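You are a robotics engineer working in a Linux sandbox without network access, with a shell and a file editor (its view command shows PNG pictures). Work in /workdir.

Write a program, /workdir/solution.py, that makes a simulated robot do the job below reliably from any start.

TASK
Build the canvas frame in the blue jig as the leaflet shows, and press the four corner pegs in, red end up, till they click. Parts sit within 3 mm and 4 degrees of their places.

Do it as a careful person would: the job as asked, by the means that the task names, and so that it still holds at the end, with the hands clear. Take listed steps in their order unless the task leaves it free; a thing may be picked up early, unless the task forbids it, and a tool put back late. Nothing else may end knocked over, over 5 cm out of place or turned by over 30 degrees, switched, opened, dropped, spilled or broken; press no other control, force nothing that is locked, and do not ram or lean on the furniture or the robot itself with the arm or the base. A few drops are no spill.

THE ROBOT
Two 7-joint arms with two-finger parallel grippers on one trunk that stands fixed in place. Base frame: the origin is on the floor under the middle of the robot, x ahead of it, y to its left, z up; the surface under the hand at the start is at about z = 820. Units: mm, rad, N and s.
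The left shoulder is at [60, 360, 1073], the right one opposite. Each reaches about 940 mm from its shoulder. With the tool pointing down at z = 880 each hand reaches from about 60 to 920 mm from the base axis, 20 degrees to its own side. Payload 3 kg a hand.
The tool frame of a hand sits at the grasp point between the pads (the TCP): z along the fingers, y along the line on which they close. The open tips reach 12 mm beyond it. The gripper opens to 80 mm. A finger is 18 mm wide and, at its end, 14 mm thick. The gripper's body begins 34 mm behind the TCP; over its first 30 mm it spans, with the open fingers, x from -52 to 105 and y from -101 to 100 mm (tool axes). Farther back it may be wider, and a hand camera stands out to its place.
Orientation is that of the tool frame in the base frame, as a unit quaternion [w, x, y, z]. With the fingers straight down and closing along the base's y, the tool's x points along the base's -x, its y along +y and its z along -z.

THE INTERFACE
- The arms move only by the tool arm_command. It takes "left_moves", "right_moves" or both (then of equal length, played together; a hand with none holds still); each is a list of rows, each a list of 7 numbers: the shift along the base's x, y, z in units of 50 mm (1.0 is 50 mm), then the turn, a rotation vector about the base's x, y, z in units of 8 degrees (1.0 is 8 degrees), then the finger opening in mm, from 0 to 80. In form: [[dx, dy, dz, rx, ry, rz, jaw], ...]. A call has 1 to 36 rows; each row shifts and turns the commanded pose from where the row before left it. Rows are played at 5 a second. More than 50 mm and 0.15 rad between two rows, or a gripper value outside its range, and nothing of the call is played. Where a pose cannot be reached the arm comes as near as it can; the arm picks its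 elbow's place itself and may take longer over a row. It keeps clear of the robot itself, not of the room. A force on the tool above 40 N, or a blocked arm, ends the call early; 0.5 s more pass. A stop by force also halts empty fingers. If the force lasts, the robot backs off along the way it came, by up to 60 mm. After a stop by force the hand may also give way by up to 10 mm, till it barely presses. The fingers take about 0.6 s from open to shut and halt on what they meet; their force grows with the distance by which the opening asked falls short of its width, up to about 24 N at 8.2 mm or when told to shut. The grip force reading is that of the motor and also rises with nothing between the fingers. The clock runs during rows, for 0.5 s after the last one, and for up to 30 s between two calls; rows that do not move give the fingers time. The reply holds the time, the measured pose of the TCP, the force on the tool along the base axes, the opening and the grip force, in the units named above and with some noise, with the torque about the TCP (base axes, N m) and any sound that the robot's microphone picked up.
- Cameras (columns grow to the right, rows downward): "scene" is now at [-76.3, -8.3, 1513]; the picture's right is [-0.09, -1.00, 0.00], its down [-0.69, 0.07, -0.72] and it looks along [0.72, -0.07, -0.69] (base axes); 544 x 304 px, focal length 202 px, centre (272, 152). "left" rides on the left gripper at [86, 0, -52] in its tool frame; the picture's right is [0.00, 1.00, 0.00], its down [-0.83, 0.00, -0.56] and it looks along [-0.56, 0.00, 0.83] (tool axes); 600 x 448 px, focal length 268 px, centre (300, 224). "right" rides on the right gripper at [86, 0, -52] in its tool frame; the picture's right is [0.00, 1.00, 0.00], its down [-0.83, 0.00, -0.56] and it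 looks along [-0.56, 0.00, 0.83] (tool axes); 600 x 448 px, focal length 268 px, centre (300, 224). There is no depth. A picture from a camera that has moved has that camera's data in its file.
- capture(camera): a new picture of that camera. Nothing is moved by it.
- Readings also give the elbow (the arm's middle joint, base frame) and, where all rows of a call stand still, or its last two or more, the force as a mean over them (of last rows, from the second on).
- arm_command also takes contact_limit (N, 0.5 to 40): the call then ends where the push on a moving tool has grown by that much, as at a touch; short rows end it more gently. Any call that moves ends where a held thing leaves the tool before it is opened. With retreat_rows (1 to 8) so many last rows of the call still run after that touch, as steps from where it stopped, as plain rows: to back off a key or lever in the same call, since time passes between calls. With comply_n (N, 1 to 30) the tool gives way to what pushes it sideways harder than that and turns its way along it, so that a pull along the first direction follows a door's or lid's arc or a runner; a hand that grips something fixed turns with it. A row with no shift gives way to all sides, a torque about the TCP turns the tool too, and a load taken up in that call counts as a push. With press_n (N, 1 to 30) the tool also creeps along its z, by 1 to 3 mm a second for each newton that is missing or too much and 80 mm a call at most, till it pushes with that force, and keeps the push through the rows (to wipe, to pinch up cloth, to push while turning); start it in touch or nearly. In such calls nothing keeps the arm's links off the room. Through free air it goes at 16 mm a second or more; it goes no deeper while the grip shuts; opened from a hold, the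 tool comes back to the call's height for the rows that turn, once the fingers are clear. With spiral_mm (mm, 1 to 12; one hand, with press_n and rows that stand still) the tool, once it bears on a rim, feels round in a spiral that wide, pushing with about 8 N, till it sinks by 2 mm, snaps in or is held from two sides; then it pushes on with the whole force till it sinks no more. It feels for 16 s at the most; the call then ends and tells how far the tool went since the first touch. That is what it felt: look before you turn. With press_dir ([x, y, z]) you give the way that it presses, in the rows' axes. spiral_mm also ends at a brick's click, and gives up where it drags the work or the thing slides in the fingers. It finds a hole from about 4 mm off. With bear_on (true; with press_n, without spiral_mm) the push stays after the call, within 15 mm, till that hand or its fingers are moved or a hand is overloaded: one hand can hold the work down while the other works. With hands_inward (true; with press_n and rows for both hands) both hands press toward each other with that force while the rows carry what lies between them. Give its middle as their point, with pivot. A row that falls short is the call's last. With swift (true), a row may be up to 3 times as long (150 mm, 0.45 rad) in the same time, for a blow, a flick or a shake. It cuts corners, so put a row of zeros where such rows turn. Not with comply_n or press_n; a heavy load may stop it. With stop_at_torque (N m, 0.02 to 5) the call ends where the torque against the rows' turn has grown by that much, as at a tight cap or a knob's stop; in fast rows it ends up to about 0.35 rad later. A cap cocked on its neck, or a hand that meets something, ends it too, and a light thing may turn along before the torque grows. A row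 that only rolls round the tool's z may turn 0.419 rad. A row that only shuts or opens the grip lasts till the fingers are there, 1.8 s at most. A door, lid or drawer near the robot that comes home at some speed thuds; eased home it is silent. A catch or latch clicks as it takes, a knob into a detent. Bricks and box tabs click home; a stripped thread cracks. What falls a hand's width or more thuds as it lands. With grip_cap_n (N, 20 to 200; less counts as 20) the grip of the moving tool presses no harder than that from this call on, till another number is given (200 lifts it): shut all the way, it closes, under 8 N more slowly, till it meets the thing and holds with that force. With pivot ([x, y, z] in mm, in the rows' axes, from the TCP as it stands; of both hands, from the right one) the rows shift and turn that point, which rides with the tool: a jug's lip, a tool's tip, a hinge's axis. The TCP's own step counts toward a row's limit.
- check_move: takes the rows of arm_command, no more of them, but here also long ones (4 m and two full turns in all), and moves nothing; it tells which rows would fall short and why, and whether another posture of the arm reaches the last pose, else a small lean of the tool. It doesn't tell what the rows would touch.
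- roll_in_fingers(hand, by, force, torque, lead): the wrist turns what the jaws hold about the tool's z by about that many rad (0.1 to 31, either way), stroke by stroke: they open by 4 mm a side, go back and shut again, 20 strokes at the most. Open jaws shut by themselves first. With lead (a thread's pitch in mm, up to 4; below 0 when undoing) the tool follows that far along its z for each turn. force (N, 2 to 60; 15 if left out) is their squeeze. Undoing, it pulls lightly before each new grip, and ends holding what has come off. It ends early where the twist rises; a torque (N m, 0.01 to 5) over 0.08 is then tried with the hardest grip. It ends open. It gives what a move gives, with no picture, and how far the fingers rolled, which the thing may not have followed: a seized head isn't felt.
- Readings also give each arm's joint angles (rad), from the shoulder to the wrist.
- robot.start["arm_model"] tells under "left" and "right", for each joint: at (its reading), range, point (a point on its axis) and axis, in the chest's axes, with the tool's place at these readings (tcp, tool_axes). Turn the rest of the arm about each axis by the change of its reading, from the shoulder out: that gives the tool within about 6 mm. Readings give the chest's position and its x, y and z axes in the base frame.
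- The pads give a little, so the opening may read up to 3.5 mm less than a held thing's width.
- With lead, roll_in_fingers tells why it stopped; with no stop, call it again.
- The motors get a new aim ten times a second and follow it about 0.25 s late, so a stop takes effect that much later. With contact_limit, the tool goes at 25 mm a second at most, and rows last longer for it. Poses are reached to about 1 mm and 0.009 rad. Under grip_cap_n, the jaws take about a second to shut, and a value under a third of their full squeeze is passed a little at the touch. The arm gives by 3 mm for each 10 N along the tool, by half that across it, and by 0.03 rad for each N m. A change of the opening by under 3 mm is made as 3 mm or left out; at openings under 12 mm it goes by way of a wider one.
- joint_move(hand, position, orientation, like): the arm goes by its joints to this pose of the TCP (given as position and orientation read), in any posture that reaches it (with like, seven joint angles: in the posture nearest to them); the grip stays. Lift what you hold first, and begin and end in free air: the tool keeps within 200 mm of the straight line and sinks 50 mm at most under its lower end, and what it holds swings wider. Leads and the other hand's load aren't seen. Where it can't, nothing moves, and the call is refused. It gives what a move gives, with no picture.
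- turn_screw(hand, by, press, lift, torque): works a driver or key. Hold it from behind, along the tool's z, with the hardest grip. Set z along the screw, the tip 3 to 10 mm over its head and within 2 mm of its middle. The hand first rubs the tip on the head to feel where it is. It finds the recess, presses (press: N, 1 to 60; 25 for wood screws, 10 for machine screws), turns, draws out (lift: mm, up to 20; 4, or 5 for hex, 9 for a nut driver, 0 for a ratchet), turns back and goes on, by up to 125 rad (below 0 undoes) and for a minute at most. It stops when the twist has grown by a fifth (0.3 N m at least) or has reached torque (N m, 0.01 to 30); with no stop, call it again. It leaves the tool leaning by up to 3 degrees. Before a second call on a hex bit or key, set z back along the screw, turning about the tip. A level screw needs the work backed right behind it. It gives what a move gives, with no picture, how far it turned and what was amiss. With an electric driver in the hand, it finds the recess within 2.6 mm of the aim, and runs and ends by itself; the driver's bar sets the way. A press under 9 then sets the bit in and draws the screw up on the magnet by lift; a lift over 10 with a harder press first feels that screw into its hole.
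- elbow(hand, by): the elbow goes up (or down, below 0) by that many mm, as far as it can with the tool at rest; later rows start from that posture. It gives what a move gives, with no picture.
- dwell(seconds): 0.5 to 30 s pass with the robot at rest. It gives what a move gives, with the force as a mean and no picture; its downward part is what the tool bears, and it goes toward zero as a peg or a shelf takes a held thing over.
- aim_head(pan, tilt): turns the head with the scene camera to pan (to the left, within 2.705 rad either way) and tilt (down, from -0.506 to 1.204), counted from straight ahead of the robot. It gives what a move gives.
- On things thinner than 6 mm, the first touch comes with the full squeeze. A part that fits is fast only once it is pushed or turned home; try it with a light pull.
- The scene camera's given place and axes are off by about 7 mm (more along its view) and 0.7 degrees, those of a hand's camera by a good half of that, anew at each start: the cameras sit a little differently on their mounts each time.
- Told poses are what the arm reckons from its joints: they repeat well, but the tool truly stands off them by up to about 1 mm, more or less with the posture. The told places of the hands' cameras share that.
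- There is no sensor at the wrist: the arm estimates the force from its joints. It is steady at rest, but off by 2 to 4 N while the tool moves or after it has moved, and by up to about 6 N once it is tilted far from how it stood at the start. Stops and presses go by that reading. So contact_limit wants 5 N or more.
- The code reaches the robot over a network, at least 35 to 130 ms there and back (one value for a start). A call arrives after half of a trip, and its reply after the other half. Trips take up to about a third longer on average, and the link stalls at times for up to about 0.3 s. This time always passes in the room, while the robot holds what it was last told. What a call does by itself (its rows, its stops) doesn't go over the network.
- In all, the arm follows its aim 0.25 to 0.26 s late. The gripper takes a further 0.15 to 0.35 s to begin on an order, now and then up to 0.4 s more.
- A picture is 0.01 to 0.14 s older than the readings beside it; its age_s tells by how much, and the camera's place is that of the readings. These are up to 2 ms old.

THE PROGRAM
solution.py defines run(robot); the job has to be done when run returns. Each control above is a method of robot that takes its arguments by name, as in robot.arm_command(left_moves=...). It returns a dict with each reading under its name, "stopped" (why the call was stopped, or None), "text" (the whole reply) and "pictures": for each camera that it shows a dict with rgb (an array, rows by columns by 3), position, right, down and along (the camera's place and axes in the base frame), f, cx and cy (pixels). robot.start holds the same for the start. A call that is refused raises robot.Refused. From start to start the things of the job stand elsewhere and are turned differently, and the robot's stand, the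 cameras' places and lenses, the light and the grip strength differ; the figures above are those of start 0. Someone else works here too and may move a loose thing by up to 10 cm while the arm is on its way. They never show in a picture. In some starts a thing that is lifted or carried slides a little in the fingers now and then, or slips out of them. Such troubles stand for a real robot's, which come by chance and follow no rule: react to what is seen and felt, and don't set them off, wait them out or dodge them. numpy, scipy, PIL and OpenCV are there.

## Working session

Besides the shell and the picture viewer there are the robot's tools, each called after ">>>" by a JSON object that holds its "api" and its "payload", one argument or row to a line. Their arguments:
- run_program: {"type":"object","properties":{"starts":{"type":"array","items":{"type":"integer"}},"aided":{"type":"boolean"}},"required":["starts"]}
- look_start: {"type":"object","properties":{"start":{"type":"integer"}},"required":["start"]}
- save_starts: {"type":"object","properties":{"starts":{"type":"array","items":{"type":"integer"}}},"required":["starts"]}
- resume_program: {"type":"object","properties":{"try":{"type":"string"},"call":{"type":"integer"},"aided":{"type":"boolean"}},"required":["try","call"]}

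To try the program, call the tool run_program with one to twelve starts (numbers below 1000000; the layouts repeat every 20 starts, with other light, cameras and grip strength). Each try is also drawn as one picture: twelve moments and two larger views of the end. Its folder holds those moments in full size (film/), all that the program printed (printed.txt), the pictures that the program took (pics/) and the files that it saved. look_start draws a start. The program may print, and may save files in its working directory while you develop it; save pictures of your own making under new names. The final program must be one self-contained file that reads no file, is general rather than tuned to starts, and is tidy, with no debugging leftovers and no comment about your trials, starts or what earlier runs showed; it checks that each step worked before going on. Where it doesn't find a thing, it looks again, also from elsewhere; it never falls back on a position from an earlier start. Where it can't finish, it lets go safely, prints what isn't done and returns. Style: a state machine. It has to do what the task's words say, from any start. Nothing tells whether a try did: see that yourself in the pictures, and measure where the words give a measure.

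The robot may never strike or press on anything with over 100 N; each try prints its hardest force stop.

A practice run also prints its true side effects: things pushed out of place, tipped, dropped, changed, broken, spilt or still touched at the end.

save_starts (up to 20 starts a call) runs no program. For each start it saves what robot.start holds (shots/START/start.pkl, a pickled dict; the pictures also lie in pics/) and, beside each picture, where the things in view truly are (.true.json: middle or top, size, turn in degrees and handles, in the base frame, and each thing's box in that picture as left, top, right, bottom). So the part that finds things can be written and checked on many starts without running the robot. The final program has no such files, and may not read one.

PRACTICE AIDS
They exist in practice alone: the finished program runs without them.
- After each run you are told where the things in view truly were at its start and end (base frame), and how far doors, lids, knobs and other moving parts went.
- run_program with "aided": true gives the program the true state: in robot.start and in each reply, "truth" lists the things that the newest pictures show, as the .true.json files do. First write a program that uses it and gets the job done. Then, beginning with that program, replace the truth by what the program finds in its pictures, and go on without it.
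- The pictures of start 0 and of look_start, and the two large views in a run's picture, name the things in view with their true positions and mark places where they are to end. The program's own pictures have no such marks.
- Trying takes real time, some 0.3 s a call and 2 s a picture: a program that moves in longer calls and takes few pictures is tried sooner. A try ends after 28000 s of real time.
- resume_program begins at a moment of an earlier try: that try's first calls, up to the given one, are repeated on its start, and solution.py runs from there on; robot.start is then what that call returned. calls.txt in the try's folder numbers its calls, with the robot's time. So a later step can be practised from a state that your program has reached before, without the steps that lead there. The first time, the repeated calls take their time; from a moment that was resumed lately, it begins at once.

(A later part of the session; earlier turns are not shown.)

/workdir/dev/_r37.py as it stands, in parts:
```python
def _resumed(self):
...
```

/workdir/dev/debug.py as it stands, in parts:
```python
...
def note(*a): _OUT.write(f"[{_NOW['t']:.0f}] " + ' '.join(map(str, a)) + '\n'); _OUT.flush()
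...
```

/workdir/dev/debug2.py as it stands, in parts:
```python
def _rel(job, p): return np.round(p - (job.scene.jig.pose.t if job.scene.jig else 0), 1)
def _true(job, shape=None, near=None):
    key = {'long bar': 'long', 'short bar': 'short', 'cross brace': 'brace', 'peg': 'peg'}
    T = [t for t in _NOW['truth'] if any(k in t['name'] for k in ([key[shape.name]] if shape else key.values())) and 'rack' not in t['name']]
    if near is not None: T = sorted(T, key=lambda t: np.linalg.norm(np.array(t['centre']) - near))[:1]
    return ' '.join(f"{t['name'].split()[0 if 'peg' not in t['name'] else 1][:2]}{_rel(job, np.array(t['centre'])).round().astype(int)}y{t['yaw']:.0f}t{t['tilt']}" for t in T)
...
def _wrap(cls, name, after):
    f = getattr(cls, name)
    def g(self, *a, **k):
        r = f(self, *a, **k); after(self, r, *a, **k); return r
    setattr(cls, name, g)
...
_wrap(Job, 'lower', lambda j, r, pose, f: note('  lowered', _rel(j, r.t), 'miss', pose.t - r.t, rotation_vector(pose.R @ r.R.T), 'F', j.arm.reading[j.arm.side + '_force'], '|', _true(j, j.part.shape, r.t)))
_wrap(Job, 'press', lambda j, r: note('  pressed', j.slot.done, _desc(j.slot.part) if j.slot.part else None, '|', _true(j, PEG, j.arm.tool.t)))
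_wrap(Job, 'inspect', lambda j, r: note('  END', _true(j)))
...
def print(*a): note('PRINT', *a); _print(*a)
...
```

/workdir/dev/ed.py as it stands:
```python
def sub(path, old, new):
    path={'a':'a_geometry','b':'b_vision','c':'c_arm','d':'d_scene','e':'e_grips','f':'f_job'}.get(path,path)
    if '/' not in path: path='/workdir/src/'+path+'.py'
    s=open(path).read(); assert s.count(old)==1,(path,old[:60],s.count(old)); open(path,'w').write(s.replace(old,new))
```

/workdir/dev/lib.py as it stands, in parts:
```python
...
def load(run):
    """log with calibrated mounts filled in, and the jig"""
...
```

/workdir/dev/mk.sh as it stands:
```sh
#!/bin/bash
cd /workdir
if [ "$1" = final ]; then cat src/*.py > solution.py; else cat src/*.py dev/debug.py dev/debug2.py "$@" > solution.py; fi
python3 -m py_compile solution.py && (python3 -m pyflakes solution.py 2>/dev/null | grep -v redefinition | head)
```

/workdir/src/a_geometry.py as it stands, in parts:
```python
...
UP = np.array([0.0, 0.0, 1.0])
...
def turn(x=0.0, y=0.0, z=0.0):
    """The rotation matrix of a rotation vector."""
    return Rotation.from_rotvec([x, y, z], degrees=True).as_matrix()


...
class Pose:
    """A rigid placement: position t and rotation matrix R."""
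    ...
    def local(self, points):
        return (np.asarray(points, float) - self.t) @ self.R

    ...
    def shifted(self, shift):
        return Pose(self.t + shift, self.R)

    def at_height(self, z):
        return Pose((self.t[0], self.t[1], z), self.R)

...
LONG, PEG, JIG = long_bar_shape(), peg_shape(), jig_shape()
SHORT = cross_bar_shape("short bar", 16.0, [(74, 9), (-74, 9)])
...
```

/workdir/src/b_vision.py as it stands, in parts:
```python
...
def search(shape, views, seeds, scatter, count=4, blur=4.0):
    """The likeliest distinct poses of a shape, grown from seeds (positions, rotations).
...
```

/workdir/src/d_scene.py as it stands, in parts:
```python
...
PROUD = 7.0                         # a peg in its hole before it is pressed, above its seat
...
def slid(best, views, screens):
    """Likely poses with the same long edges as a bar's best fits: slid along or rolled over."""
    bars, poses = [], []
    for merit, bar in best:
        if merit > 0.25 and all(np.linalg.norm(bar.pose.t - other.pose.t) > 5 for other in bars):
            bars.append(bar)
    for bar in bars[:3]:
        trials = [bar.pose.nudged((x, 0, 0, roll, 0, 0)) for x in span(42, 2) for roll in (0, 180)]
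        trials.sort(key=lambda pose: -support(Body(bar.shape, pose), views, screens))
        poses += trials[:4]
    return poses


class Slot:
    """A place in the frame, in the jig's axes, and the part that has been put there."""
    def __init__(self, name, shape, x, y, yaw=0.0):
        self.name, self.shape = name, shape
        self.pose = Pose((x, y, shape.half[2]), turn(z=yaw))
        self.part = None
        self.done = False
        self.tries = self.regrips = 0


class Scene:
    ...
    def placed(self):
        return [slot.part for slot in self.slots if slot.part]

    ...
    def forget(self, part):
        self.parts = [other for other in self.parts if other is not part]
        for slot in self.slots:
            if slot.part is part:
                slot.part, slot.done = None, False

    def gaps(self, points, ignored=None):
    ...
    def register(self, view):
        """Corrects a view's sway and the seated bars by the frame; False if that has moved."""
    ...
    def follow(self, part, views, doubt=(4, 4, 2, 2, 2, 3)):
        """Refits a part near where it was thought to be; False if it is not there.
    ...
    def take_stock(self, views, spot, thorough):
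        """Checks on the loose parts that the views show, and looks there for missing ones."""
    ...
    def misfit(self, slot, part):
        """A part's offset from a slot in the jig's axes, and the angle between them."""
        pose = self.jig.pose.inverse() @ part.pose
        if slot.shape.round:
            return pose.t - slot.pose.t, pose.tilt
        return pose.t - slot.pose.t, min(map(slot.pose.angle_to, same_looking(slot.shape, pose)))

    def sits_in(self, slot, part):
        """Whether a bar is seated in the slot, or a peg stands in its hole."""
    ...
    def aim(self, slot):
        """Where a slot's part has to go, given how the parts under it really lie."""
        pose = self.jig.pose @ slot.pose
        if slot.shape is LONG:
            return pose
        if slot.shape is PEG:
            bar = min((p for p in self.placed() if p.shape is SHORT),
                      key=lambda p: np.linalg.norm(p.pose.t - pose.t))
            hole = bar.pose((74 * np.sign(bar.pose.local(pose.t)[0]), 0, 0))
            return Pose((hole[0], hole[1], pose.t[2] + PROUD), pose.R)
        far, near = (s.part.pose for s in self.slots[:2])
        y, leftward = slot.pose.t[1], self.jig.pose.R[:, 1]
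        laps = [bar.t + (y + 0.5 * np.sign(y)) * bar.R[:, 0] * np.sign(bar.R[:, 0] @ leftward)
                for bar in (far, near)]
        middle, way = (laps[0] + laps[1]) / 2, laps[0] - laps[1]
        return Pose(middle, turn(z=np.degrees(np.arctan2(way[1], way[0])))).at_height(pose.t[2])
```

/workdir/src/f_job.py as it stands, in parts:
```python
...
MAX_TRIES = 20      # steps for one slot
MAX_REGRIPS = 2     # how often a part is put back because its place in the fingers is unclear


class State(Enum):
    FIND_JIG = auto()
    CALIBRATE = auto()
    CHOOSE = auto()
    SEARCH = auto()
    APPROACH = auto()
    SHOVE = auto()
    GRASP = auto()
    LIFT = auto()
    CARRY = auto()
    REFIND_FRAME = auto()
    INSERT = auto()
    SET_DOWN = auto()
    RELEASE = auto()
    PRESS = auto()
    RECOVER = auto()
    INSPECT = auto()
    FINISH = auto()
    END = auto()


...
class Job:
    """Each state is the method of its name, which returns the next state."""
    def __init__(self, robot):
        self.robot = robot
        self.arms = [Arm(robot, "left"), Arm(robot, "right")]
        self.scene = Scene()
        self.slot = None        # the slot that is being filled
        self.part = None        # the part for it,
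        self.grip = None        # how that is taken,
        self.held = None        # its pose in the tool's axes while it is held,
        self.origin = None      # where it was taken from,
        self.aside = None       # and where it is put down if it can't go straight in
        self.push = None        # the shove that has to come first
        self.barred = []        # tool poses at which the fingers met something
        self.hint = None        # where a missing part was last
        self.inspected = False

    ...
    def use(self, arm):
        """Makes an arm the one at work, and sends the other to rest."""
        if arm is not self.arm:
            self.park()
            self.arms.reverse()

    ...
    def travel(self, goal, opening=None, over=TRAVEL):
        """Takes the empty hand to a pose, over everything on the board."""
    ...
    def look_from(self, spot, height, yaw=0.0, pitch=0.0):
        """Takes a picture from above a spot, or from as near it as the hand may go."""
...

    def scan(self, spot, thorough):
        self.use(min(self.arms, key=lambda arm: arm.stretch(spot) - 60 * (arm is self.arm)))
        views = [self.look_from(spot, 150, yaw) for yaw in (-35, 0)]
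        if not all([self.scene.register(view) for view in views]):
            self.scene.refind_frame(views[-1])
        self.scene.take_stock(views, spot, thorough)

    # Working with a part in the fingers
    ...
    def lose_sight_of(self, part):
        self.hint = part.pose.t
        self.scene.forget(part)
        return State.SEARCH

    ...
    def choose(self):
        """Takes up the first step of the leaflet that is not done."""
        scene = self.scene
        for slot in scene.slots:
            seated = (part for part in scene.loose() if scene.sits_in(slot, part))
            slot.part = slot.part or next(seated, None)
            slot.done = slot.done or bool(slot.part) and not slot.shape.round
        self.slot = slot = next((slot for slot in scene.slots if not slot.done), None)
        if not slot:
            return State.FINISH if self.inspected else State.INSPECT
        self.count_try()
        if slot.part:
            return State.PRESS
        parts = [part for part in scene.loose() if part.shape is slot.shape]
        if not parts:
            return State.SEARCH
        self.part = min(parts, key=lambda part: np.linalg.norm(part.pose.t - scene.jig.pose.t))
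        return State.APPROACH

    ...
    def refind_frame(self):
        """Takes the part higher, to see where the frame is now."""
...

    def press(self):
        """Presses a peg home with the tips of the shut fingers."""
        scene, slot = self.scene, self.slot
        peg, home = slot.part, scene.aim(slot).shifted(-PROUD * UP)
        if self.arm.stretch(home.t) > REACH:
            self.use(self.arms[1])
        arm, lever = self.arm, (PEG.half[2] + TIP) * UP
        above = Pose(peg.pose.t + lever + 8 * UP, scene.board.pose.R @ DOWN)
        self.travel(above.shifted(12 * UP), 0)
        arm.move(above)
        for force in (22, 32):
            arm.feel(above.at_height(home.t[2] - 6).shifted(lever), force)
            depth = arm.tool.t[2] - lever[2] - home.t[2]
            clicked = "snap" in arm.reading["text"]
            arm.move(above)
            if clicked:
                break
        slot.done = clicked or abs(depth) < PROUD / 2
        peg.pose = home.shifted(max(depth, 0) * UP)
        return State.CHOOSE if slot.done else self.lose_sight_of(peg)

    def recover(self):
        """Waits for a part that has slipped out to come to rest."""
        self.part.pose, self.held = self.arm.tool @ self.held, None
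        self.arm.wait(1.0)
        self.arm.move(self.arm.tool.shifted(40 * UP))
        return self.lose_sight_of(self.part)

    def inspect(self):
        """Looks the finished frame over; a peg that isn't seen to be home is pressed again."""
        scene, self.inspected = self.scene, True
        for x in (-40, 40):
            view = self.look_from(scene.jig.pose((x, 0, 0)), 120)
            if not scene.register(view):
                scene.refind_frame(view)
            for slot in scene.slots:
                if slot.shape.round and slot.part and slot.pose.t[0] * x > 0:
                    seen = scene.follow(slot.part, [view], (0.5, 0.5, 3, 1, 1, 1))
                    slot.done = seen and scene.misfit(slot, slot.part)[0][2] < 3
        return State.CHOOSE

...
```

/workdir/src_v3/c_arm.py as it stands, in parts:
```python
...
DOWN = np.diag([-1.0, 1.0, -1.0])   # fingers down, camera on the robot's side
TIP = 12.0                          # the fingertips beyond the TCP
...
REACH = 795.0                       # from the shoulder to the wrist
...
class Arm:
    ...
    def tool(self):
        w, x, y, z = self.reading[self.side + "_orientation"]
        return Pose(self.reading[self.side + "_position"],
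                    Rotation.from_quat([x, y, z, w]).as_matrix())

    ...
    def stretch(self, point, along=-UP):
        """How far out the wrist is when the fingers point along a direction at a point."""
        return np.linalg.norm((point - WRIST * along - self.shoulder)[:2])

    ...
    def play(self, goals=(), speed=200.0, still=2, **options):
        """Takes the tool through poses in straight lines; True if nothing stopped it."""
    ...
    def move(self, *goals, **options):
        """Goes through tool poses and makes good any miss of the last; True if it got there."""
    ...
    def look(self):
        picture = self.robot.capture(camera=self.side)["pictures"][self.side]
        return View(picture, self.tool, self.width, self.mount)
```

```bash
cd /workdir; cut -c1-200 runs/026_*/out.txt
```

```text
[516] PRESS far left peg l #3 pic0
[521]    call 6 heard: snap
[523]   pressed True peg [ 73.9 104.   15.7] y-0.0 t0.0 | pe[ 75 104  15]y-75t5
[523] APPROACH near left peg l #8 pic0
[528]   follow True peg [ 80.7 344.8   7.7] y-0.0 t0.0 m0.82 | pe[ 80 345   9]y-90t0
[529]   follow True peg [ 80.8 345.    7.6] y-0.0 t0.0 m0.83 | pe[ 80 345   9]y-90t0
[529] GRASP near left peg l #13 pic2
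[534]   grip LIFT [ 0.  0. 13.] up 2 w 12.0 10.8 yaw 0 lean 0
[534] LIFT near left peg l #16 pic2
[536]   held True m0.90 [-0.   0.  -1.1] [ 0.   0.1 -0. ] w 10.8 | err[ 1.1 -0.  -1.1] t0
[536] CARRY near left peg l #18 pic3
[543]   carried peg [-74.4 104.5  42.3] y-0.2 t0.3 aside False yaw 0 lean 0
[543] INSERT near left peg l #19 pic3
[543]   held True m0.82 [-0.1  0.1  0.1] [ 0.  0. -0.] w 10.8 | err[ 0.8  0.5 -0.8] t0
[543]   sight miss [ -0.   -0.9 -20.9] [ 0.3 -0.3  0.2] goal [-74.3 103.7  21.4]
[545]   held True m0.85 [0.1 0.1 0. ] [0.1 0.3 0. ] w 10.8 | err[ 0.5 -0.2 -0.6] t0
[545]   sight miss [  1.   -0.  -14.8] [-0.2 -0.5  0.2] goal [-73.6 103.8  21.5]
[546]   held True m0.87 [ 0.1  0.1 -0. ] [0.1 0.5 0. ] w 10.8 | err[ 1.3  0.7 -0.7] t1
[546]   sight miss [ -0.8   0.1 -14.9] [-0.1  0.2 -0.4] goal [-73.6 103.7  21.4]
[548]   held True m0.86 [ 0.1  0.2 -0.1] [ 0.2  0.6 -0. ] w 10.8 | err[ 1.  -0.2 -0.8] t1
[548]   sight miss [  0.2  -0.1 -14.9] [0.  0.1 0.2] goal [-73.8 103.7  21.4]
[551]   lowered [-73.6 103.7  20.1] miss [-0.2  0.  -1.7] [ 0.  -0.3 -0.3] F [-1.1, -0.4, 5.5] | pe[-75 103  21]y-90t1
[551] RELEASE near left peg l #28 pic7
[556]   follow True peg [-73.4 103.7  18.6] y-0.0 t0.0 m0.88 | pe[-75 103  21]y-90t1
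[556] PRESS near left peg l #32 pic8
[560]    call 35 heard: snap
[563]   pressed True peg [-73.3 103.9  15.3] y-0.0 t0.0 | pe[-74 103  15]y-90t1
[563] INSPECT  l #37 pic8
[567]   follow True peg [ -74. -105.   14.] y-0.0 t0.0 m0.89 | pe[ -74 -105   15]y-90t1
[567]   follow True peg [-73.7 104.1  13.5] y-0.0 t0.0 m0.89 | pe[-74 103  15]y-90t1
[568]   follow True peg [  74.5 -104.5   13.9] y-0.0 t0.0 m0.85 | pe[  74 -104   15]y-90t0
[568]   follow True peg [ 74.2 103.7  15. ] y-0.0 t0.0 m0.87 | pe[ 74 104  15]y-75t5
[568]   END lo[-74   0  10]y-90t0 sh[  0 104  10]y0t0 lo[74  0 10]y-90t0 sh[   0 -104   10]y0t0 cr[ 0  0 10]y0t0 pe[ 74 104  15]y-75t5 pe[  74 -104   15]y-90t0
[568] FINISH  l #42 pic10
[574] PRINT The frame is built and pegged.
[574] WALL 01:32:12 1065 cpu 3 {'capture': 14, 'arm_command': 129}
```

```bash
cd /workdir; python3 - <<'EOF'
import re,glob,collections,pickle
import numpy as np
c=collections.Counter()
for d in sorted(glob.glob('runs/*/out.txt')):
    lines=open(d).read().split('\n'); prev=[]
    for i,l in enumerate(lines):
        m=re.search(r'pressed True.*\| (pe\[.*?\])y\S*t(\d+)',l)
        if m:
            c[int(m.group(2))]+=1
            if int(m.group(2))>=2:
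                back=[x for x in lines[max(0,i-10):i] if 'lowered' in x or 'follow' in x or 'first touch' in x]
                print(d[5:-8],m.group(1),'t'+m.group(2),'<-',[ (x.split()[1], re.findall(r't(\d+)$',x.strip())) for x in back])
print(sorted(c.items()))
L=pickle.load(open('runs/026_start37/log.pkl','rb'))
print([t for t in L[-1]['truth'] if 'peg' in t['name']])
EOF
```

```text
010_start4 pe[  73 -104   16] t3 <- [('lowered', ['4']), ('follow', ['4'])]
016_start15 pe[ 73 104  15] t2 <- [('lowered', ['2']), ('follow', ['2'])]
016_start15 pe[ 73 104  15] t2 <- [('follow', ['1']), ('follow', ['1']), ('follow', ['0']), ('follow', ['2'])]
025_start30 pe[ 74 104  15] t2 <- [('lowered', ['2']), ('follow', ['2'])]
025_start33 pe[  74 -103   16] t2 <- [('lowered', ['4']), ('follow', ['4'])]
025_start33 pe[ 73 104  16] t2 <- [('lowered', ['3']), ('follow', ['3'])]
025_start33 pe[ 73 104  16] t2 <- [('follow', ['1']), ('follow', ['0']), ('follow', ['2']), ('follow', ['2'])]
025_start34 pe[  73 -104   15] t3 <- [('lowered', ['4']), ('follow', ['4'])]
025_start34 pe[ -75 -103   15] t2 <- [('lowered', ['2']), ('follow', ['2'])]
026_start37 pe[ 75 104  15] t5 <- []
[(0, 14), (1, 26), (2, 7), (3, 2), (5, 1)]
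[{'name': 'corner peg', 'centre': [645.0, 54.0, 866.0], 'size': [12.0, 12.0, 28.0], 'yaw': -75.0, 'tilt': 5, 'foot_top_z': [852.0, 881.0]}, {'name': 'corner peg', 'centre': [645.0, -154.0, 866.0], 'size': [12.0, 12.0, 28.0], 'yaw': -90.0, 'tilt': 0, 'foot_top_z': [852.0, 880.0]}]
```

```bash
cd /workdir; for r in 025_start33 025_start34 025_start30; do echo == $r; grep -B9 -A4 -E "lowered.*pe\[.*t[2-9]$" runs/$r/out.txt | grep -E "grip|carried|held|sight|lowered|follow|touch|--" | cut -c1-160; done; echo; grep -h "lowered.*pe\[" runs/025_*/out.txt runs/016_*/out.txt | awk '{$1="";print}' | cut -c1-150 | sort -k3,3n | head -70
```

```text
== 025_start33
[421]   carried peg [  73.6 -103.1   43.2] y-0.0 t0.1 aside False yaw 0 lean 0
[421]   held True m0.72 [-0.1 -0.1  0.1] [ 0.   0.1 -0. ] w 10.5 | err[ 0.4 -0.6 -2.6] t1
[421]   sight miss [ -0.2  -0.1 -22.1] [ 0.2 -0.1 -0.3] goal [  73.6 -103.3   21. ]
[422]   held True m0.62 [-0.1 -0.2  0.1] [-0.2  0.2 -0. ] w 10.5 | err[ 0.4 -0.5 -2. ] t1
[422]   sight miss [ -0.2   0.8 -14.7] [-0.  -0.3  0.1] goal [  73.6 -103.4   21. ]
[424]   held True m0.63 [-0.2 -0.2  0.1] [-0.3  0.3 -0. ] w 10.5 | err[ 0.3 -0.4 -1.7] t1
[424]   sight miss [  0.2  -0.1 -16. ] [-0.3  0.1  0.1] goal [  73.8 -103.2   21.1]
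[427]   lowered [  73.9 -103.4   20.4] miss [-0.   0.2 -2.4] [ 0.3 -0.1 -0.3] F [-2.0, 4.2, 4.6] | pe[  73 -103   23]y-91t4
[432]   follow True peg [  73.9 -103.7   19.7] y-0.0 t0.0 m0.89 | pe[  73 -103   23]y-91t4
--
[483]   carried peg [ -75.8 -102.8   43.8] y-0.1 t0.1 aside False yaw 0 lean 0
[483]   held True m0.67 [ 0.1 -0.2 -0. ] [ 0.   0.1 -0. ] w 10.8 | err[ 0.7 -0.3 -1.9] t1
[483]   sight miss [  1.1  -1.3 -22.5] [ 0.1 -0.3 -0.2] goal [ -74.8 -104.3   21.4]
[484]   held True m0.84 [ 0.1 -0.3 -0.1] [-0.   0.2 -0. ] w 10.8 | err[-0.  -0.7 -1.3] t0
[484]   sight miss [ -0.2   1.1 -15. ] [ 0.  -0.2  0.1] goal [ -74.8 -104.3   21.4]
[486]   held True m0.76 [ 0.2 -0.3 -0.1] [-0.1  0.3 -0. ] w 10.8 | err[-0.1 -0.2 -1.3] t0
[486]   sight miss [  0.4  -0.3 -15. ] [-0.  -0.1  0.1] goal [ -75.3 -104.2   21.4]
[490]   lowered [ -74.6 -104.3   20.4] miss [-0.7  0.1 -2. ] [-0.4  0.2  0.1] F [-3.7, 5.4, 6.6] | pe[ -75 -104   23]y-90t2
[494]   follow True peg [ -74.5 -103.8   22.6] y-0.0 t0.0 m0.88 | pe[ -75 -104   23]y-90t2
--
[514]   held True m0.75 [-0.1 -0.2 -0. ] [-0.   0.1  0. ] w 10.8 | err[ 0.8 -0.8 -1.5] t0
[521]   carried peg [ 73.8 104.3  41. ] y-0.5 t0.5 aside False yaw 0 lean 1
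[521]   held True m0.69 [-0.1 -0.1  0. ] [ 0.  0. -0.] w 10.8 | err[ 0.5 -0.1 -1.8] t1
[521]   sight miss [ -0.7  -0.2 -19.9] [0.4 0.4 0.2] goal [ 73.2 104.   21. ]
[522]   held True m0.78 [ 0.1 -0.1  0. ] [ 0.1  0.3 -0. ] w 10.8 | err[ 0.4 -0.9 -1.7] t1
[522]   sight miss [  0.6   0.3 -15.1] [-0.2 -0.1  0.2] goal [ 73.4 103.7  20.9]
[526]   lowered [ 73.6 103.5  20.4] miss [-0.2  0.3 -2.5] [0.2 0.  0.1] F [1.7, 2.9, 3.2] | pe[ 73 104  23]y-90t3
[530]   follow True peg [ 74.2 103.5  20. ] y-0.0 t0.0 m0.88 | pe[ 73 104  23]y-90t3
== 025_start34
[358]   held True m0.81 [-0.   0.   0.8] [-0.2  0.1 -0. ] w 11.0 | err[ 0.7  0.1 -0.9] t0
[364]   carried peg [  73.5 -104.5   43.1] y0.0 t0.2 aside False yaw 0 lean 0
[364]   held True m0.76 [-0.  -0.1  0.1] [-0.  0. -0.] w 11.0 | err[ 1.3  0.6 -1.6] t1
[364]   sight miss [  0.5   1.1 -22.2] [0.2 0.1 0. ] goal [  74.  -103.5   20.9]
[365]   held True m0.77 [ 0.1 -0.1  0. ] [-0.1  0.2 -0. ] w 11.0 | err[ 1.2  0.2 -1.2] t1
[365]   sight miss [ -0.4   0.5 -15.3] [ 0.1 -0.1 -0. ] goal [  74.  -103.4   21.1]
[369]   lowered [  74.4 -103.    20.9] miss [-0.4 -0.5 -2.8] [ 0.   0.3 -0. ] F [0.0, 0.1, 3.5] | pe[  73 -103   22]y-92t4
[372]   follow True peg [  74.4 -103.6   19.9] y-0.0 t0.0 m0.88 | pe[  73 -103   22]y-92t4
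--
[393]   held True m0.84 [ 0.  -0.1 -0.3] [-0.1  0.2 -0. ] w 11.0 | err[ 1.1  0.2 -0.7] t0
[402]   carried peg [ -74.5 -103.4   41.7] y-0.0 t0.3 aside False yaw 0 lean 0
[402]   held True m0.64 [-0.1 -0.1  0.1] [-0.2  0.1  0. ] w 11.0 | err[ 1.4 -0.3 -1. ] t0
[402]   sight miss [  0.2  -0.4 -20.4] [-0.4 -0.3  0. ] goal [ -74.2 -103.9   21.2]
[404]   held True m0.79 [-0.  -0.2  0.1] [-0.4  0.3  0. ] w 11.0 | err[ 1.6 -0.3 -0.7] t0
[404]   sight miss [ -0.1  -0.2 -15.7] [-0.2 -0.3  0. ] goal [ -74.4 -103.7   21.3]
[407]   lowered [ -73.9 -103.5   20.6] miss [-0.5 -0.3 -2.4] [0.2 0.2 0. ] F [1.2, 0.3, 6.7] | pe[ -75 -103   22]y-90t2
[412]   follow True peg [ -73.8 -103.4   22.9] y-0.0 t0.0 m0.88 | pe[ -75 -103   22]y-90t2
== 025_start30
[427]   carried peg [ 73.2 104.4  41.4] y-0.0 t0.4 aside False yaw 0 lean 0
[427]   held True m0.74 [-0.2  0.1  0. ] [0.  0.1 0. ] w 10.8 | err[ 1.4  0.4 -0.4] t1
[427]   sight miss [  0.3  -0.3 -20.3] [0.2 0.2 0.1] goal [ 73.7 104.2  21.1]
[429]   held True m0.84 [-0.2  0.1  0.1] [0.  0.3 0. ] w 10.8 | err[ 0.5 -0.  -1.2] t0
[429]   sight miss [ -0.9   0.3 -15.4] [-0.2 -0.2  0.1] goal [ 73.7 104.3  21.2]
[430]   held True m0.90 [-0.1  0.1  0.1] [0.1 0.4 0. ] w 10.8 | err[ 0.5  0.5 -0.9] t0
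[430]   sight miss [  0.1  -0.2 -14.7] [-0.1 -0.3  0.1] goal [ 73.6 104.5  21.3]
[434]   lowered [ 74.  104.1  20.8] miss [-0.4  0.3 -2.6] [-0.1 -0.3  0.1] F [-3.0, 1.9, 6.3] | pe[ 73 104  22]y-91t2
[438]   follow True peg [ 74.3 104.4  20. ] y-0.0 t0.0 m0.89 | pe[ 73 104  22]y-91t2

 lowered [ -74.6 -104.3 20.4] miss [-0.7 0.1 -2. ] [-0.4 0.2 0.1] F [-3.7, 5.4, 6.6] | pe[ -75 -104 23]y-90t2
 lowered [ -74.5 -104.6 20.8] miss [-0.1 0.1 -2.7] [-0.1 0. -0.3] F [-1.0, 0.7, 8.3] | pe[ -75 -105 22]y-104t3
 lowered [ -74.5 -104.8 21.2] miss [-0.3 0.4 -2.9] [-0.1 -0. 0.2] F [1.4, 0.3, 4.8] | pe[ -75 -105 22]y-90t1
 lowered [ -73.9 -103.5 20.6] miss [-0.5 -0.3 -2.4] [0.2 0.2 0. ] F [1.2, 0.3, 6.7] | pe[ -75 -103 22]y-90t2
 lowered [ -73.8 -104.4 20.8] miss [-0.8 -0. -2.5] [ 0. -0.2 -0.2] F [-0.4, 1.7, 3.2] | pe[ -74 -105 22]y-89t0
 lowered [ -73.7 -103.6 20.5] miss [-0.5 -0.2 -2.4] [ 0.3 -0.1 -0.1] F [-1.0, 1.8, 7.9] | pe[ -75 -103 22]y-90t1
 lowered [ -73. -104.6 20.5] miss [-0.2 0.1 -2.1] [-0. -0.2 0. ] F [-1.0, 2.5, 5.0] | pe[ -74 -105 22]y-90t0
 lowered [ -72.9 -104. 20.9] miss [-0.3 0.1 -2.7] [-0.2 -0.2 -0. ] F [-2.0, 1.4, 6.1] | pe[ -74 -104 23]y-90t0
 lowered [ -72.9 -104.4 20.3] miss [ 0.2 -0.1 -2. ] [-0.2 0.2 0.2] F [-1.0, 1.3, 4.1] | pe[ -75 -104 23]y-43t2
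 lowered [-73.3 49.4 36.7] miss [-0.7 0.6 -7.2] [-0.2 0.3 -0. ] F [-0.5, -0.6, -0.5] | pe[-76 50 33]y-75t5
 lowered [-73.1 49.5 36.7] miss [-0.8 0.6 -7.2] [ 0.2 -0.1 -0.5] F [-1.2, 0.4, 0.3] | pe[-75 50 33]y-74t5
 lowered [-73.5 49.5 33.3] miss [-0.5 0.4 -3.8] [-0.2 0.4 -0.1] F [1.5, -0.4, 3.1] | pe[-75 49 34]y-42t0
 lowered [-73.5 49.8 32.7] miss [-0.4 0.3 -3.2] [0.1 0.6 0.1] F [0.5, 0.9, 1.2] | pe[-74 50 33]y-86t1
 lowered [-73.6 49.8 32.9] miss [-0.1 0.6 -3.3] [0.4 0.3 0.1] F [-0.8, 0.5, 0.3] | pe[-75 50 34]y-135t2
 lowered [-73.7 50.6 32.4] miss [-0. -0.2 -2.9] [-0.2 -0.2 -0. ] F [2.7, -0.8, 0.8] | pe[-74 51 33]y44t1
 lowered [-21.7 53.1 6.4] miss [-0.6 0.2 -2.4] [0. 0. 0.] F [-0.5, 0.5, 4.8] | pe[-22 53 8]y32t90
 lowered [ 73.6 103.5 20.4] miss [-0.2 0.3 -2.5] [0.2 0. 0.1] F [1.7, 2.9, 3.2] | pe[ 73 104 23]y-90t3
 lowered [ 73.7 104.4 20.6] miss [-0. 0.2 -2.8] [ 0.1 -0. -0.2] F [1.0, 1.4, 3.5] | pe[ 74 104 22]y-90t2
 lowered [ 73.7 104.6 20.8] miss [-0.2 -0.3 -2.9] [0.2 0. 0.1] F [-1.7, -0.4, 6.5] | pe[ 73 104 22]y-75t1
 lowered [ 73.9 -103.4 20.4] miss [-0. 0.2 -2.4] [ 0.3 -0.1 -0.3] F [-2.0, 4.2, 4.6] | pe[ 73 -103 23]y-91t4
 lowered [ 74. -103.9 20.8] miss [ 0.1 -0.6 -2.8] [ 0.1 0.1 -0.1] F [-1.6, 0.7, 5.1] | pe[ 73 -104 22]y-91t2
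 lowered [ 74. -104.1 21.2] miss [-0.5 -0.6 -3. ] [-0. 0.2 0.2] F [-1.1, -1.6, 5.0] | pe[ 74 -104 22]y-88t4
 lowered [ 74. 104.1 20.8] miss [-0.4 0.3 -2.6] [-0.1 -0.3 0.1] F [-3.0, 1.9, 6.3] | pe[ 73 104 22]y-91t2
 lowered [ 74.3 -104.4 20.9] miss [ 0.1 -0.2 -2.7] [ 0.1 -0.3 -0. ] F [-2.6, -1.1, 6.2] | pe[ 74 -104 21]y-90t1
 lowered [ 74.4 -103. 20.9] miss [-0.4 -0.5 -2.8] [ 0. 0.3 -0. ] F [0.0, 0.1, 3.5] | pe[ 73 -103 22]y-92t4
 lowered [ 74.4 104.3 21. ] miss [-0.3 0. -2.9] [-0.1 0.2 -0.1] F [-2.6, 2.6, 5.9] | pe[ 74 105 22]y-90t1
 lowered [ 74.6 -103.9 21.3] miss [-0.1 -0.1 -3.6] [-0.1 0.4 0.5] F [-2.3, 2.7, 9.0] | pe[ 74 -104 22]y-90t0
 lowered [ 74.6 103.9 20.6] miss [ 0. -0.1 -2.9] [0.2 0.2 0.3] F [0.6, -0.3, 1.4] | pe[ 74 104 23]y-91t1
 lowered [ 74.6 104. 20.8] miss [-0.4 0.1 -2.8] [-0.1 0.3 0. ] F [-1.0, 0.4, 5.5] | pe[ 74 104 22]y-90t1
 lowered [ 74.6 104.4 30.7] miss [ -0.3 -0. -12.6] [-0. -0. -0.2] F [-0.4, -0.2, -0.4] | pe[ 72 104 33]y-85t2
 lowered [ 74.7 -103.9 21.2] miss [-0.2 0.1 -3. ] [-0.3 -0.1 -0.1] F [-0.6, 0.1, 6.8] | pe[ 74 -104 22]y-90t1
 lowered [ 74.7 -104.6 22. ] miss [ 0.2 -0.2 -4.1] [0.3 0. 0.1] F [-1.1, 0.6, 1.7] | pe[ 74 -104 23]y-90t1
 lowered [ 74.8 -104.4 22.4] miss [ 0.1 -0. -4.2] [ 0.1 0.1 -0.1] F [-2.5, 1.2, 5.9] | pe[ 75 -105 24]y-90t0
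 lowered [ 74.9 104. 20.6] miss [-0.6 -0.1 -2.8] [-0.2 0. 0.2] F [-2.8, 1.8, 7.7] | pe[ 74 104 22]y-90t1
 lowered [ 74.9 104. 21.2] miss [-0.2 0.5 -2.9] [ 0.2 -0.1 0. ] F [-2.1, 0.6, 5.9] | pe[ 75 104 23]y-91t1
 lowered [-73.7 103.3 20.3] miss [-0.5 0.3 -2.4] [-0. -0.2 0.2] F [-3.7, 2.2, 5.4] | pe[-75 104 23]y-90t1
 lowered [-73.4 103.7 20.9] miss [ 0.2 -0.1 -3.1] [-0.2 0.1 -0.3] F [-1.7, 2.1, 6.7] | pe[-74 104 22]y-90t0
 lowered [-73.5 103.7 20.1] miss [ 0.1 0.1 -2. ] [-0.1 -0.1 0. ] F [1.0, -0.7, 6.0] | pe[-75 104 21]y44t1
 lowered [-74.2 103.9 20.7] miss [-0.5 0.2 -2.3] [ 0. -0.1 -0.1] F [-0.3, -0.3, 3.4] | pe[-75 104 22]y-91t1
 lowered [-74.2 104.2 20.9] miss [-0.3 -0. -2.7] [0.4 0.2 0. ] F [0.6, 1.8, 5.9] | pe[-75 104 23]y-135t2
 lowered [-73.5 104.4 20.6] miss [-0.7 0.1 -2.5] [-0.1 -0. 0.1] F [-2.4, 1.2, 6.1] | pe[-74 104 22]y-90t0
 lowered [-73.9 104.4 26.9] miss [-0.6 0.3 -8.4] [-0.2 0. -0.1] F [0.1, 0.7, -0.8] | pe[-75 104 28]y-90t0
 lowered [-73.7 104.5 20.6] miss [ 0.4 -0. -2.4] [0.2 0.1 0.1] F [0.3, 0.1, 5.0] | pe[-74 105 23]y-105t1
 lowered [-74. 104.7 21. ] miss [-0.6 -0.2 -2.8] [0.1 0.3 0. ] F [-0.3, -0.8, 7.2] | pe[-75 105 22]y-104t1
 lowered [-54.7 259.7 0.1] miss [-0.3 0.3 -2.6] [0.3 0.2 0.5] F [-0.3, -0.1, 1.2] | pe[-54 259 3]y-90t89
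 lowered [-54.1 259.8 0.1] miss [ 0.3 0.4 -2.6] [ 0.3 -0.1 0.2] F [0.5, -1.1, 0.0] | pe[-53 260 1]y93t90
 lowered [-54.7 260.4 -0.3] miss [-0.3 -0.5 -2.1] [ 0. -0. -0.1] F [0.7, 0.1, 1.2] | pe[-54 260 2]y-88t90
 lowered [-53.5 260.5 1.6] miss [-0.2 -0.2 -3.9] [-0.1 -0.1 0.4] F [-1.7, 0.1, 1.1] | pe[-52 260 3]y-91t90
 lowered [-54.5 260.9 -0.5] miss [-0.4 -0.9 -2. ] [ 0.2 -0. -0.1] F [-1.1, -0.1, 0.0] | pe[-54 260 1]y-81t90
```

```bash
cd /workdir; cat > dev/_x.py <<'EOF'

def _hole(sc, slot):
    pose = sc.jig.pose @ slot.pose
    bar = min((p for p in sc.placed() if p.shape is LONG), key=lambda p: np.linalg.norm(p.pose.t - pose.t))
    return bar.pose((104 * np.sign(bar.pose.local(pose.t)[0]), 0, 0))
def _measure(self, slot, tag):
    sc, peg, arm = self.scene, slot.part, self.arm
    views = []
    for yaw in (-75, 0):
        self.travel(Pose(peg.pose.t + 55 * UP, sc.board.pose.R @ turn(z=yaw * arm.outward) @ DOWN), 80)
        views.append(arm.look()); sc.register(views[-1])
    sc.follow(peg, views, (2, 2, 3, 3, 3, 1))
    d = (_hole(sc, slot) - peg.pose.t) * (1, 1, 0)
    note('MEASURE', tag, 'to hole', d, 'hole', _rel(self, _hole(sc, slot)), 'upper', _rel(self, sc.aim(slot).t), _true(self, PEG, peg.pose.t))
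    return d
def _drag(self, slot, d, down, force):
    arm, peg = self.arm, slot.part
    top = Pose(peg.pose.t + 26 * UP, self.scene.board.pose.R @ DOWN)
    self.travel(top.shifted(20 * UP), 0)
    arm.move(top.shifted(5 * UP))
    a = arm.tool
    arm.play([a.shifted(-6 * UP), a.shifted(d - 7 * UP), a.shifted(d - down * UP)], 15.0, contact_limit=force)
    note('  moved', arm.tool.t - a.t, 'z', _rel(self, arm.tool.t)[2] - 26, arm.reading[arm.side + '_force'])
    arm.move(arm.tool.shifted(15 * UP))
def _exp(self):
    _resumed(self); slot = self.scene.slots[7]
    d = _measure(self, slot, 'start')
    _drag(self, slot, d, 7.2, 22)
    d = _measure(self, slot, 'dragged')
    _drag(self, slot, d, 18, 22)
    d = _measure(self, slot, 'pressed')
    _drag(self, slot, np.array([0, 2.5, 0]), 9, 22)
    d = _measure(self, slot, 'pushed aside after the click')
    _drag(self, slot, d, 9, 22)
    d = _measure(self, slot, 'pushed back')
    return State.FINISH
Job.find_jig = _exp
EOF
dev/mk.sh dev/_r37.py dev/_x.py
```

```text
(no output)
```

>>> {"api": "resume_program", "payload": {
  "try": "025_start37",
  "call": 296,
  "aided": true
}}

```text
start 37: the program ran to its end; ended at 596 s after 45 calls; force stops 0; side effects: none; picture: runs/027_start37/film.png
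truly, at the start (base frame, mm): squaring jig middle [571.0, -50.0, 855.0], turned -90.0 degrees; long frame bar middle [493.0, 218.0, 855.0], turned -90.0 degrees; short frame bar middle [571.0, -240.0, 855.0], turned 0.0 degrees; long frame bar middle [568.0, 218.0, 855.0], turned -90.0 degrees; short frame bar middle [571.0, -390.0, 855.0], turned 0.0 degrees; cross brace middle [571.0, -315.0, 855.0], turned 0.0 degrees; corner peg middle [651.0, 295.0, 860.0], turned -90.0 degrees; corner peg middle [651.0, 243.0, 860.0], turned -90.0 degrees; corner peg middle [651.0, 191.0, 860.0], turned -90.0 degrees; corner peg middle [651.0, 139.0, 860.0], turned -90.0 degrees; sponge middle [523.0, -525.0, 838.0]; tube cap middle [488.0, 371.0, 841.0], turned 91.0 degrees; tube cap middle [536.0, 371.0, 841.0], turned 91.0 degrees; canvas frame leaflet middle [779.0, -139.0, 963.0], turned -92.0 degrees; tube cap middle [584.0, 371.0, 841.0], turned 91.0 degrees; muller middle [723.0, 335.0, 872.0], turned -90.0 degrees
truly, at the end (base frame, mm): squaring jig middle [571.0, -50.0, 855.0], turned -90.0 degrees; long frame bar middle [497.0, -50.0, 861.0], turned -90.0 degrees; short frame bar middle [571.0, 54.0, 861.0], turned 0.0 degrees; long frame bar middle [645.0, -50.0, 861.0], turned -90.0 degrees; short frame bar middle [571.0, -154.0, 861.0], turned 0.0 degrees; cross brace middle [571.0, -50.0, 861.0], turned 0.0 degrees; corner peg middle [645.0, 54.0, 866.0], turned -75.0 degrees; corner peg middle [645.0, -154.0, 866.0], turned -90.0 degrees; sponge middle [523.0, -525.0, 838.0]; paint rag middle [521.0, -648.0, 821.0], its own corners [[453.0, -574.0, 821.0], [449.0, -712.0, 821.0], [587.0, -720.0, 821.0], [590.0, -582.0, 821.0]], 100% lying open;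 muller middle [723.0, 335.0, 872.0], turned -90.0 degrees; hair dryer power switch middle [734.0, -627.0, 884.0], turned to -0.0 degrees (shut 0.0, open 50.0); studio bench spare tubes drawer middle [533.0, -528.0, 659.0], slid to 0.0 (shut 0.0, open 523.0); hair dryer middle [739.0, -685.0, 852.0], turned -90.0 degrees; washing beaker middle [856.0, 515.0, 930.0], turned -90.0 degrees; studio bench oil tubes drawer middle [533.0, 678.0, 659.0], slid to 0.0 (shut 0.0, open 523.0)
truly, parts that move: hair dryer power switch turns from 0 (shut) to 50 (open) degrees: -0 at the start, -0 to -0 on the way, -0 at the end; studio bench spare tubes drawer slides from 0 (shut) to 523 (open) mm: 0 at the start, 0 to 0 on the way, 0 at the end; studio bench oil tubes drawer slides from 0 (shut) to 523 (open) mm: 0 at the start, 0 to 0 on the way, 0 at the end
Not done: far left peg, near left peg.
```

```bash
cd /workdir; cut -c1-200 runs/027_*/out.txt
```

```text
[525]   follow True peg [ 76.3 103.9  21.7] y-0.0 t0.0 m0.87 | pe[ 75 104  22]y-75t6
[525] MEASURE start to hole [-2.6 -0.2 -0. ] hole [ 73.7 103.6   9.1] upper [ 74.2 104.1  21. ] pe[ 75 104  22]y-75t6
[530]   moved [-2.5 -1.1 -4.7] z 21.799999999999997 [0.1, 0.1, 4.7]
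[542]   follow True peg [ 74.5 103.2  20.7] y-0.0 t0.0 m0.88 | pe[ 74 103  21]y-75t2
[542] MEASURE dragged to hole [-0.6  0.4 -0. ] hole [ 73.9 103.6   9.1] upper [ 74.2 104.1  21. ] pe[ 74 103  21]y-75t2
[547]    call 19 heard: snap
[547]   moved [ -0.4   0.2 -10.6] z 15.200000000000003 [-3.4, 0.6, 15.6]
[558]   follow True peg [ 74.2 103.4  14.2] y-0.0 t0.0 m0.87 | pe[ 74 103  15]y-75t1
[558] MEASURE pressed to hole [-0.3  0.2 -0. ] hole [ 73.9 103.6   9.1] upper [ 74.4 104.1  21. ] pe[ 74 103  15]y-75t1
[562]   moved [ 0.7  0.9 -3.9] z 15.200000000000003 [-1.9, -1.7, 8.2]
[574]   follow True peg [ 74.1 103.9  13.9] y-0.0 t0.0 m0.89 | pe[ 74 104  15]y-75t1
[574] MEASURE pushed aside after the click to hole [ 0.  -0.2 -0. ] hole [ 74.1 103.7   9.1] upper [ 74.4 104.1  21. ] pe[ 74 104  15]y-75t1
[579]   moved [ 0.1 -0.4 -3.8] z 15.200000000000003 [-4.0, 0.7, 8.8]
[591]   follow True peg [ 74.2 103.5  14.1] y-0.0 t0.0 m0.89 | pe[ 74 104  15]y-75t1
[591] MEASURE pushed back to hole [-0.1  0.1 -0. ] hole [ 74.1 103.6   9.2] upper [ 74.3 104.1  21. ] pe[ 74 104  15]y-75t1
[591] FINISH far right peg l #43 pic10
[596] PRINT Not done: far left peg, near left peg.
[596] WALL 01:57:20 161 cpu 2 {'capture': 13, 'arm_command': 147}
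```

```bash
cd /workdir/dev; cat > /tmp/e.py <<'EOF'
from ed import sub
sub('d','''        self.done = False
        self.tries = self.regrips = 0
''','''        self.done = self.pressed = False
        self.tries = self.regrips = self.nudges = 0
''')
sub('d','''                slot.part, slot.done = None, False
''','''                slot.part, slot.done, slot.pressed = None, False, False
''')
sub('d','''            bar = min((p for p in self.placed() if p.shape is SHORT),
                      key=lambda p: np.linalg.norm(p.pose.t - pose.t))
            hole = bar.pose((74 * np.sign(bar.pose.local(pose.t)[0]), 0, 0))
            return Pose((hole[0], hole[1], pose.t[2] + PROUD), pose.R)
        far, near = (s.part.pose for s in self.slots[:2])
''','''            bar = far if slot.pose.t[0] > 0 else near
            hole = bar((104 * np.sign(bar.local(pose.t)[0]), 0, 0))
            return Pose(hole, pose.R).at_height(pose.t[2] + PROUD)
''')
sub('d','''            return pose
        if slot.shape is PEG:
''','''            return pose
        far, near = (s.part.pose for s in self.slots[:2])
        if slot.shape is PEG:
''')
sub('f','''MAX_REGRIPS = 2     # how often a part is put back because its place in the fingers is unclear
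''','''MAX_REGRIPS = 2     # how often a part is put back because its place in the fingers is unclear
MAX_NUDGES = 4      # how often a peg is straightened
PLUMB = 1.0         # how far a peg's top may stand off the axis of its hole
''')
sub('f','''    PRESS = auto()
''','''    GAUGE = auto()
    STRAIGHTEN = auto()
    PRESS = auto()
''')
sub('f','''        self.barred = []  ''','''        self.lean = None        # the way from a peg's top to the axis of its hole
        self.barred = []  ''')
sub('f','''        if slot.part:
            return State.PRESS
''','''        if slot.part:
            return State.GAUGE
''')
s=open('/workdir/src/f_job.py').read()
old=s[s.index('    def press(self):'):s.index('    def recover(self):')]
sub('f',old,'''    def gauge(self):
        """Looks from two sides at how a peg stands in its hole, before and after it is pressed."""
        scene, slot, peg = self.scene, self.slot, self.slot.part
        if self.arm.stretch(peg.pose.t) > REACH:
            self.use(self.arms[1])
        beside = peg.pose.t + 60 * self.arm.outward * scene.board.pose.R[:, 1]
        views = self.survey((beside, 80, -35), (peg.pose.t, 80))
        if not all(s.part for s in scene.slots[:scene.slots.index(slot) + 1]):
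            return State.CHOOSE
        seen = scene.follow(peg, views, (2, 2, 3, 3, 3, 1))
        if not scene.sits_in(slot, peg):
            return self.lose_sight_of(peg)
        self.lean = (scene.aim(slot).t - peg.pose.t) * (1, 1, 0) * seen
        if np.linalg.norm(self.lean) > PLUMB:
            if slot.nudges < MAX_NUDGES:
                return State.STRAIGHTEN
            print(f"The {slot.name} still leans a little.")
        slot.done = slot.pressed
        return State.CHOOSE if slot.done else State.PRESS

    def straighten(self):
        """Draws a peg upright by its top. One that is home takes more force and a longer stroke."""
        self.slot.nudges += 1
        depth, stroke = (5, 2.5) if self.slot.pressed else (0.5, 1)
        self.stroke_peg([-depth * UP, stroke * self.lean - depth * UP], 30)
        return State.GAUGE

    def press(self):
        """Presses a peg home, till it clicks or is felt to stand as low as one that has."""
        slot, peg = self.slot, self.slot.part
        home = self.scene.aim(slot).shifted(-PROUD * UP)
        for force, lean in ((22, self.lean), (32, np.zeros(3))):
            travel = peg.pose.t[2] - home.t[2] + 9
            height, clicked = self.stroke_peg([np.zeros(3), lean - UP, lean - travel * UP], force)
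            peg.pose = home.at_height(max(height, home.t[2]))
            if clicked:
                break
        slot.pressed = clicked or abs(height - home.t[2]) < PROUD / 2
        return State.CHOOSE if slot.pressed else self.lose_sight_of(peg)

''')
sub('f','''    def scan(self, spot, thorough):
        self.use(min(self.arms, key=lambda arm: arm.stretch(spot) - 60 * (arm is self.arm)))
        views = [self.look_from(spot, 150, yaw) for yaw in (-35, 0)]
        if not all([self.scene.register(view) for view in views]):
            self.scene.refind_frame(views[-1])
        self.scene.take_stock(views, spot, thorough)
''','''    def survey(self, *stations):
        """Takes pictures from several stations, and checks the frame by them."""
        views = [self.look_from(*station) for station in stations]
        if not all([self.scene.register(view) for view in views]):
            self.scene.refind_frame(views[-1])
        return views

    def scan(self, spot, thorough):
        self.use(min(self.arms, key=lambda arm: arm.stretch(spot) - 60 * (arm is self.arm)))
        self.scene.take_stock(self.survey((spot, 150, -35), (spot, 150)), spot, thorough)

    def stroke_peg(self, shifts, force):
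        """Takes the tips of the shut fingers through shifts from the top of the slot's peg.

        Gives the height to which that would have pushed the peg, and whether it clicked.
        """
        arm, lever = self.arm, PEG.half[2] + TIP
        top = Pose(self.slot.part.pose.t + lever * UP, self.scene.board.pose.R @ DOWN)
        self.travel(top.shifted(20 * UP), 0)
        arm.move(top.shifted(6 * UP))
        top = arm.tool.at_height(top.t[2])
        arm.play([top.shifted(shift) for shift in shifts], 15.0, contact_limit=force)
        height, clicked = arm.tool.t[2] - lever, "snap" in arm.reading["text"]
        arm.move(arm.tool.at_height(top.t[2] + 8))
        return height, clicked
''')
sub('f','''            view = self.look_from(scene.jig.pose((x, 0, 0)), 120)
            if not scene.register(view):
                scene.refind_frame(view)
            for slot in scene.slots:
                if slot.shape.round and slot.part and slot.pose.t[0] * x > 0:
                    seen = scene.follow(slot.part, [view], (0.5, 0.5, 3, 1, 1, 1))
                    slot.done = seen and scene.misfit(slot, slot.part)[0][2] < 3
''','''            views = self.survey((scene.jig.pose((x, 0, 0)), 120))
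            for slot in scene.slots:
                if slot.shape.round and slot.part and slot.pose.t[0] * x > 0:
                    seen = scene.follow(slot.part, views, (0.5, 0.5, 3, 1, 1, 1))
                    slot.done = slot.pressed = seen and scene.misfit(slot, slot.part)[0][2] < 3
''')
sub('/workdir/dev/debug2.py','''_wrap(Job, 'press', lambda j, r: note('  pressed', j.slot.done,''','''_wrap(Job, 'gauge', lambda j, r: note('  gauged', r.name, j.slot.pressed, j.lean, '|', _true(j, PEG, j.arm.tool.t)))
_wrap(Job, 'press', lambda j, r: note('  pressed', j.slot.pressed,''')
EOF
PYTHONPATH=. python3 /tmp/e.py; cd ..; awk 'length>100{print FILENAME":"FNR": "$0}' src/*.py
cat > dev/_x.py <<'EOF'

_gauge = Job.gauge
def _first_unstraightened(self):
    Job.gauge = _gauge
    self.lean = np.zeros(3)
    return State.PRESS
Job.gauge = _first_unstraightened
EOF
dev/mk.sh dev/_r37.py dev/_x.py
```

```text
(no output)
```

>>> {"api": "resume_program", "payload": {
  "try": "025_start37",
  "call": 296,
  "aided": true
}}

```text
start 37: the program ran to its end; ended at 600 s after 60 calls; force stops 0; side effects: none; picture: runs/028_start37/film.png
truly, at the start (base frame, mm): squaring jig middle [571.0, -50.0, 855.0], turned -90.0 degrees; long frame bar middle [493.0, 218.0, 855.0], turned -90.0 degrees; short frame bar middle [571.0, -240.0, 855.0], turned 0.0 degrees; long frame bar middle [568.0, 218.0, 855.0], turned -90.0 degrees; short frame bar middle [571.0, -390.0, 855.0], turned 0.0 degrees; cross brace middle [571.0, -315.0, 855.0], turned 0.0 degrees; corner peg middle [651.0, 295.0, 860.0], turned -90.0 degrees; corner peg middle [651.0, 243.0, 860.0], turned -90.0 degrees; corner peg middle [651.0, 191.0, 860.0], turned -90.0 degrees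; corner peg middle [651.0, 139.0, 860.0], turned -90.0 degrees; sponge middle [523.0, -525.0, 838.0]; tube cap middle [488.0, 371.0, 841.0], turned 91.0 degrees; tube cap middle [536.0, 371.0, 841.0], turned 91.0 degrees; canvas frame leaflet middle [779.0, -139.0, 963.0], turned -92.0 degrees; tube cap middle [584.0, 371.0, 841.0], turned 91.0 degrees; muller middle [723.0, 335.0, 872.0], turned -90.0 degrees
truly, at the end (base frame, mm): squaring jig middle [571.0, -50.0, 855.0], turned -90.0 degrees; long frame bar middle [497.0, -50.0, 861.0], turned -90.0 degrees; short frame bar middle [571.0, 54.0, 861.0], turned 0.0 degrees; long frame bar middle [645.0, -50.0, 861.0], turned -90.0 degrees; short frame bar middle [571.0, -154.0, 861.0], turned 0.0 degrees; cross brace middle [571.0, -50.0, 861.0], turned 0.0 degrees; corner peg middle [644.0, 54.0, 866.0], turned -75.0 degrees; corner peg middle [645.0, -154.0, 866.0], turned -90.0 degrees; sponge middle [523.0, -525.0, 838.0]; paint rag middle [521.0, -648.0, 821.0], its own corners [[453.0, -574.0, 821.0], [449.0, -712.0, 821.0], [587.0, -720.0, 821.0], [590.0, -582.0, 821.0]], 100% lying open; muller middle [723.0, 335.0, 872.0], turned -90.0 degrees; hair dryer power switch middle [734.0, -627.0, 884.0], turned to -0.0 degrees (shut 0.0, open 50.0); studio bench spare tubes drawer middle [533.0, -528.0, 659.0], slid to 0.0 (shut 0.0, open 523.0); hair dryer middle [739.0, -685.0, 852.0], turned -90.0 degrees; washing beaker middle [856.0, 515.0, 930.0], turned -90.0 degrees; studio bench oil tubes drawer middle [533.0, 678.0, 659.0], slid to 0.0 (shut 0.0, open 523.0)
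truly, parts that move: brush washer start button slides from 0 (shut) to 4 (open) mm: -0 at the start, -0 to -0 on the way, -0 at the end; hair dryer power switch turns from 0 (shut) to 50 (open) degrees: -0 at the start, -0 to -0 on the way, -0 at the end; studio bench spare tubes drawer slides from 0 (shut) to 523 (open) mm: 0 at the start, 0 to 0 on the way, 0 at the end; studio bench oil tubes drawer slides from 0 (shut) to 523 (open) mm: 0 at the start, 0 to 0 on the way, 0 at the end
The frame is built and pegged.
```

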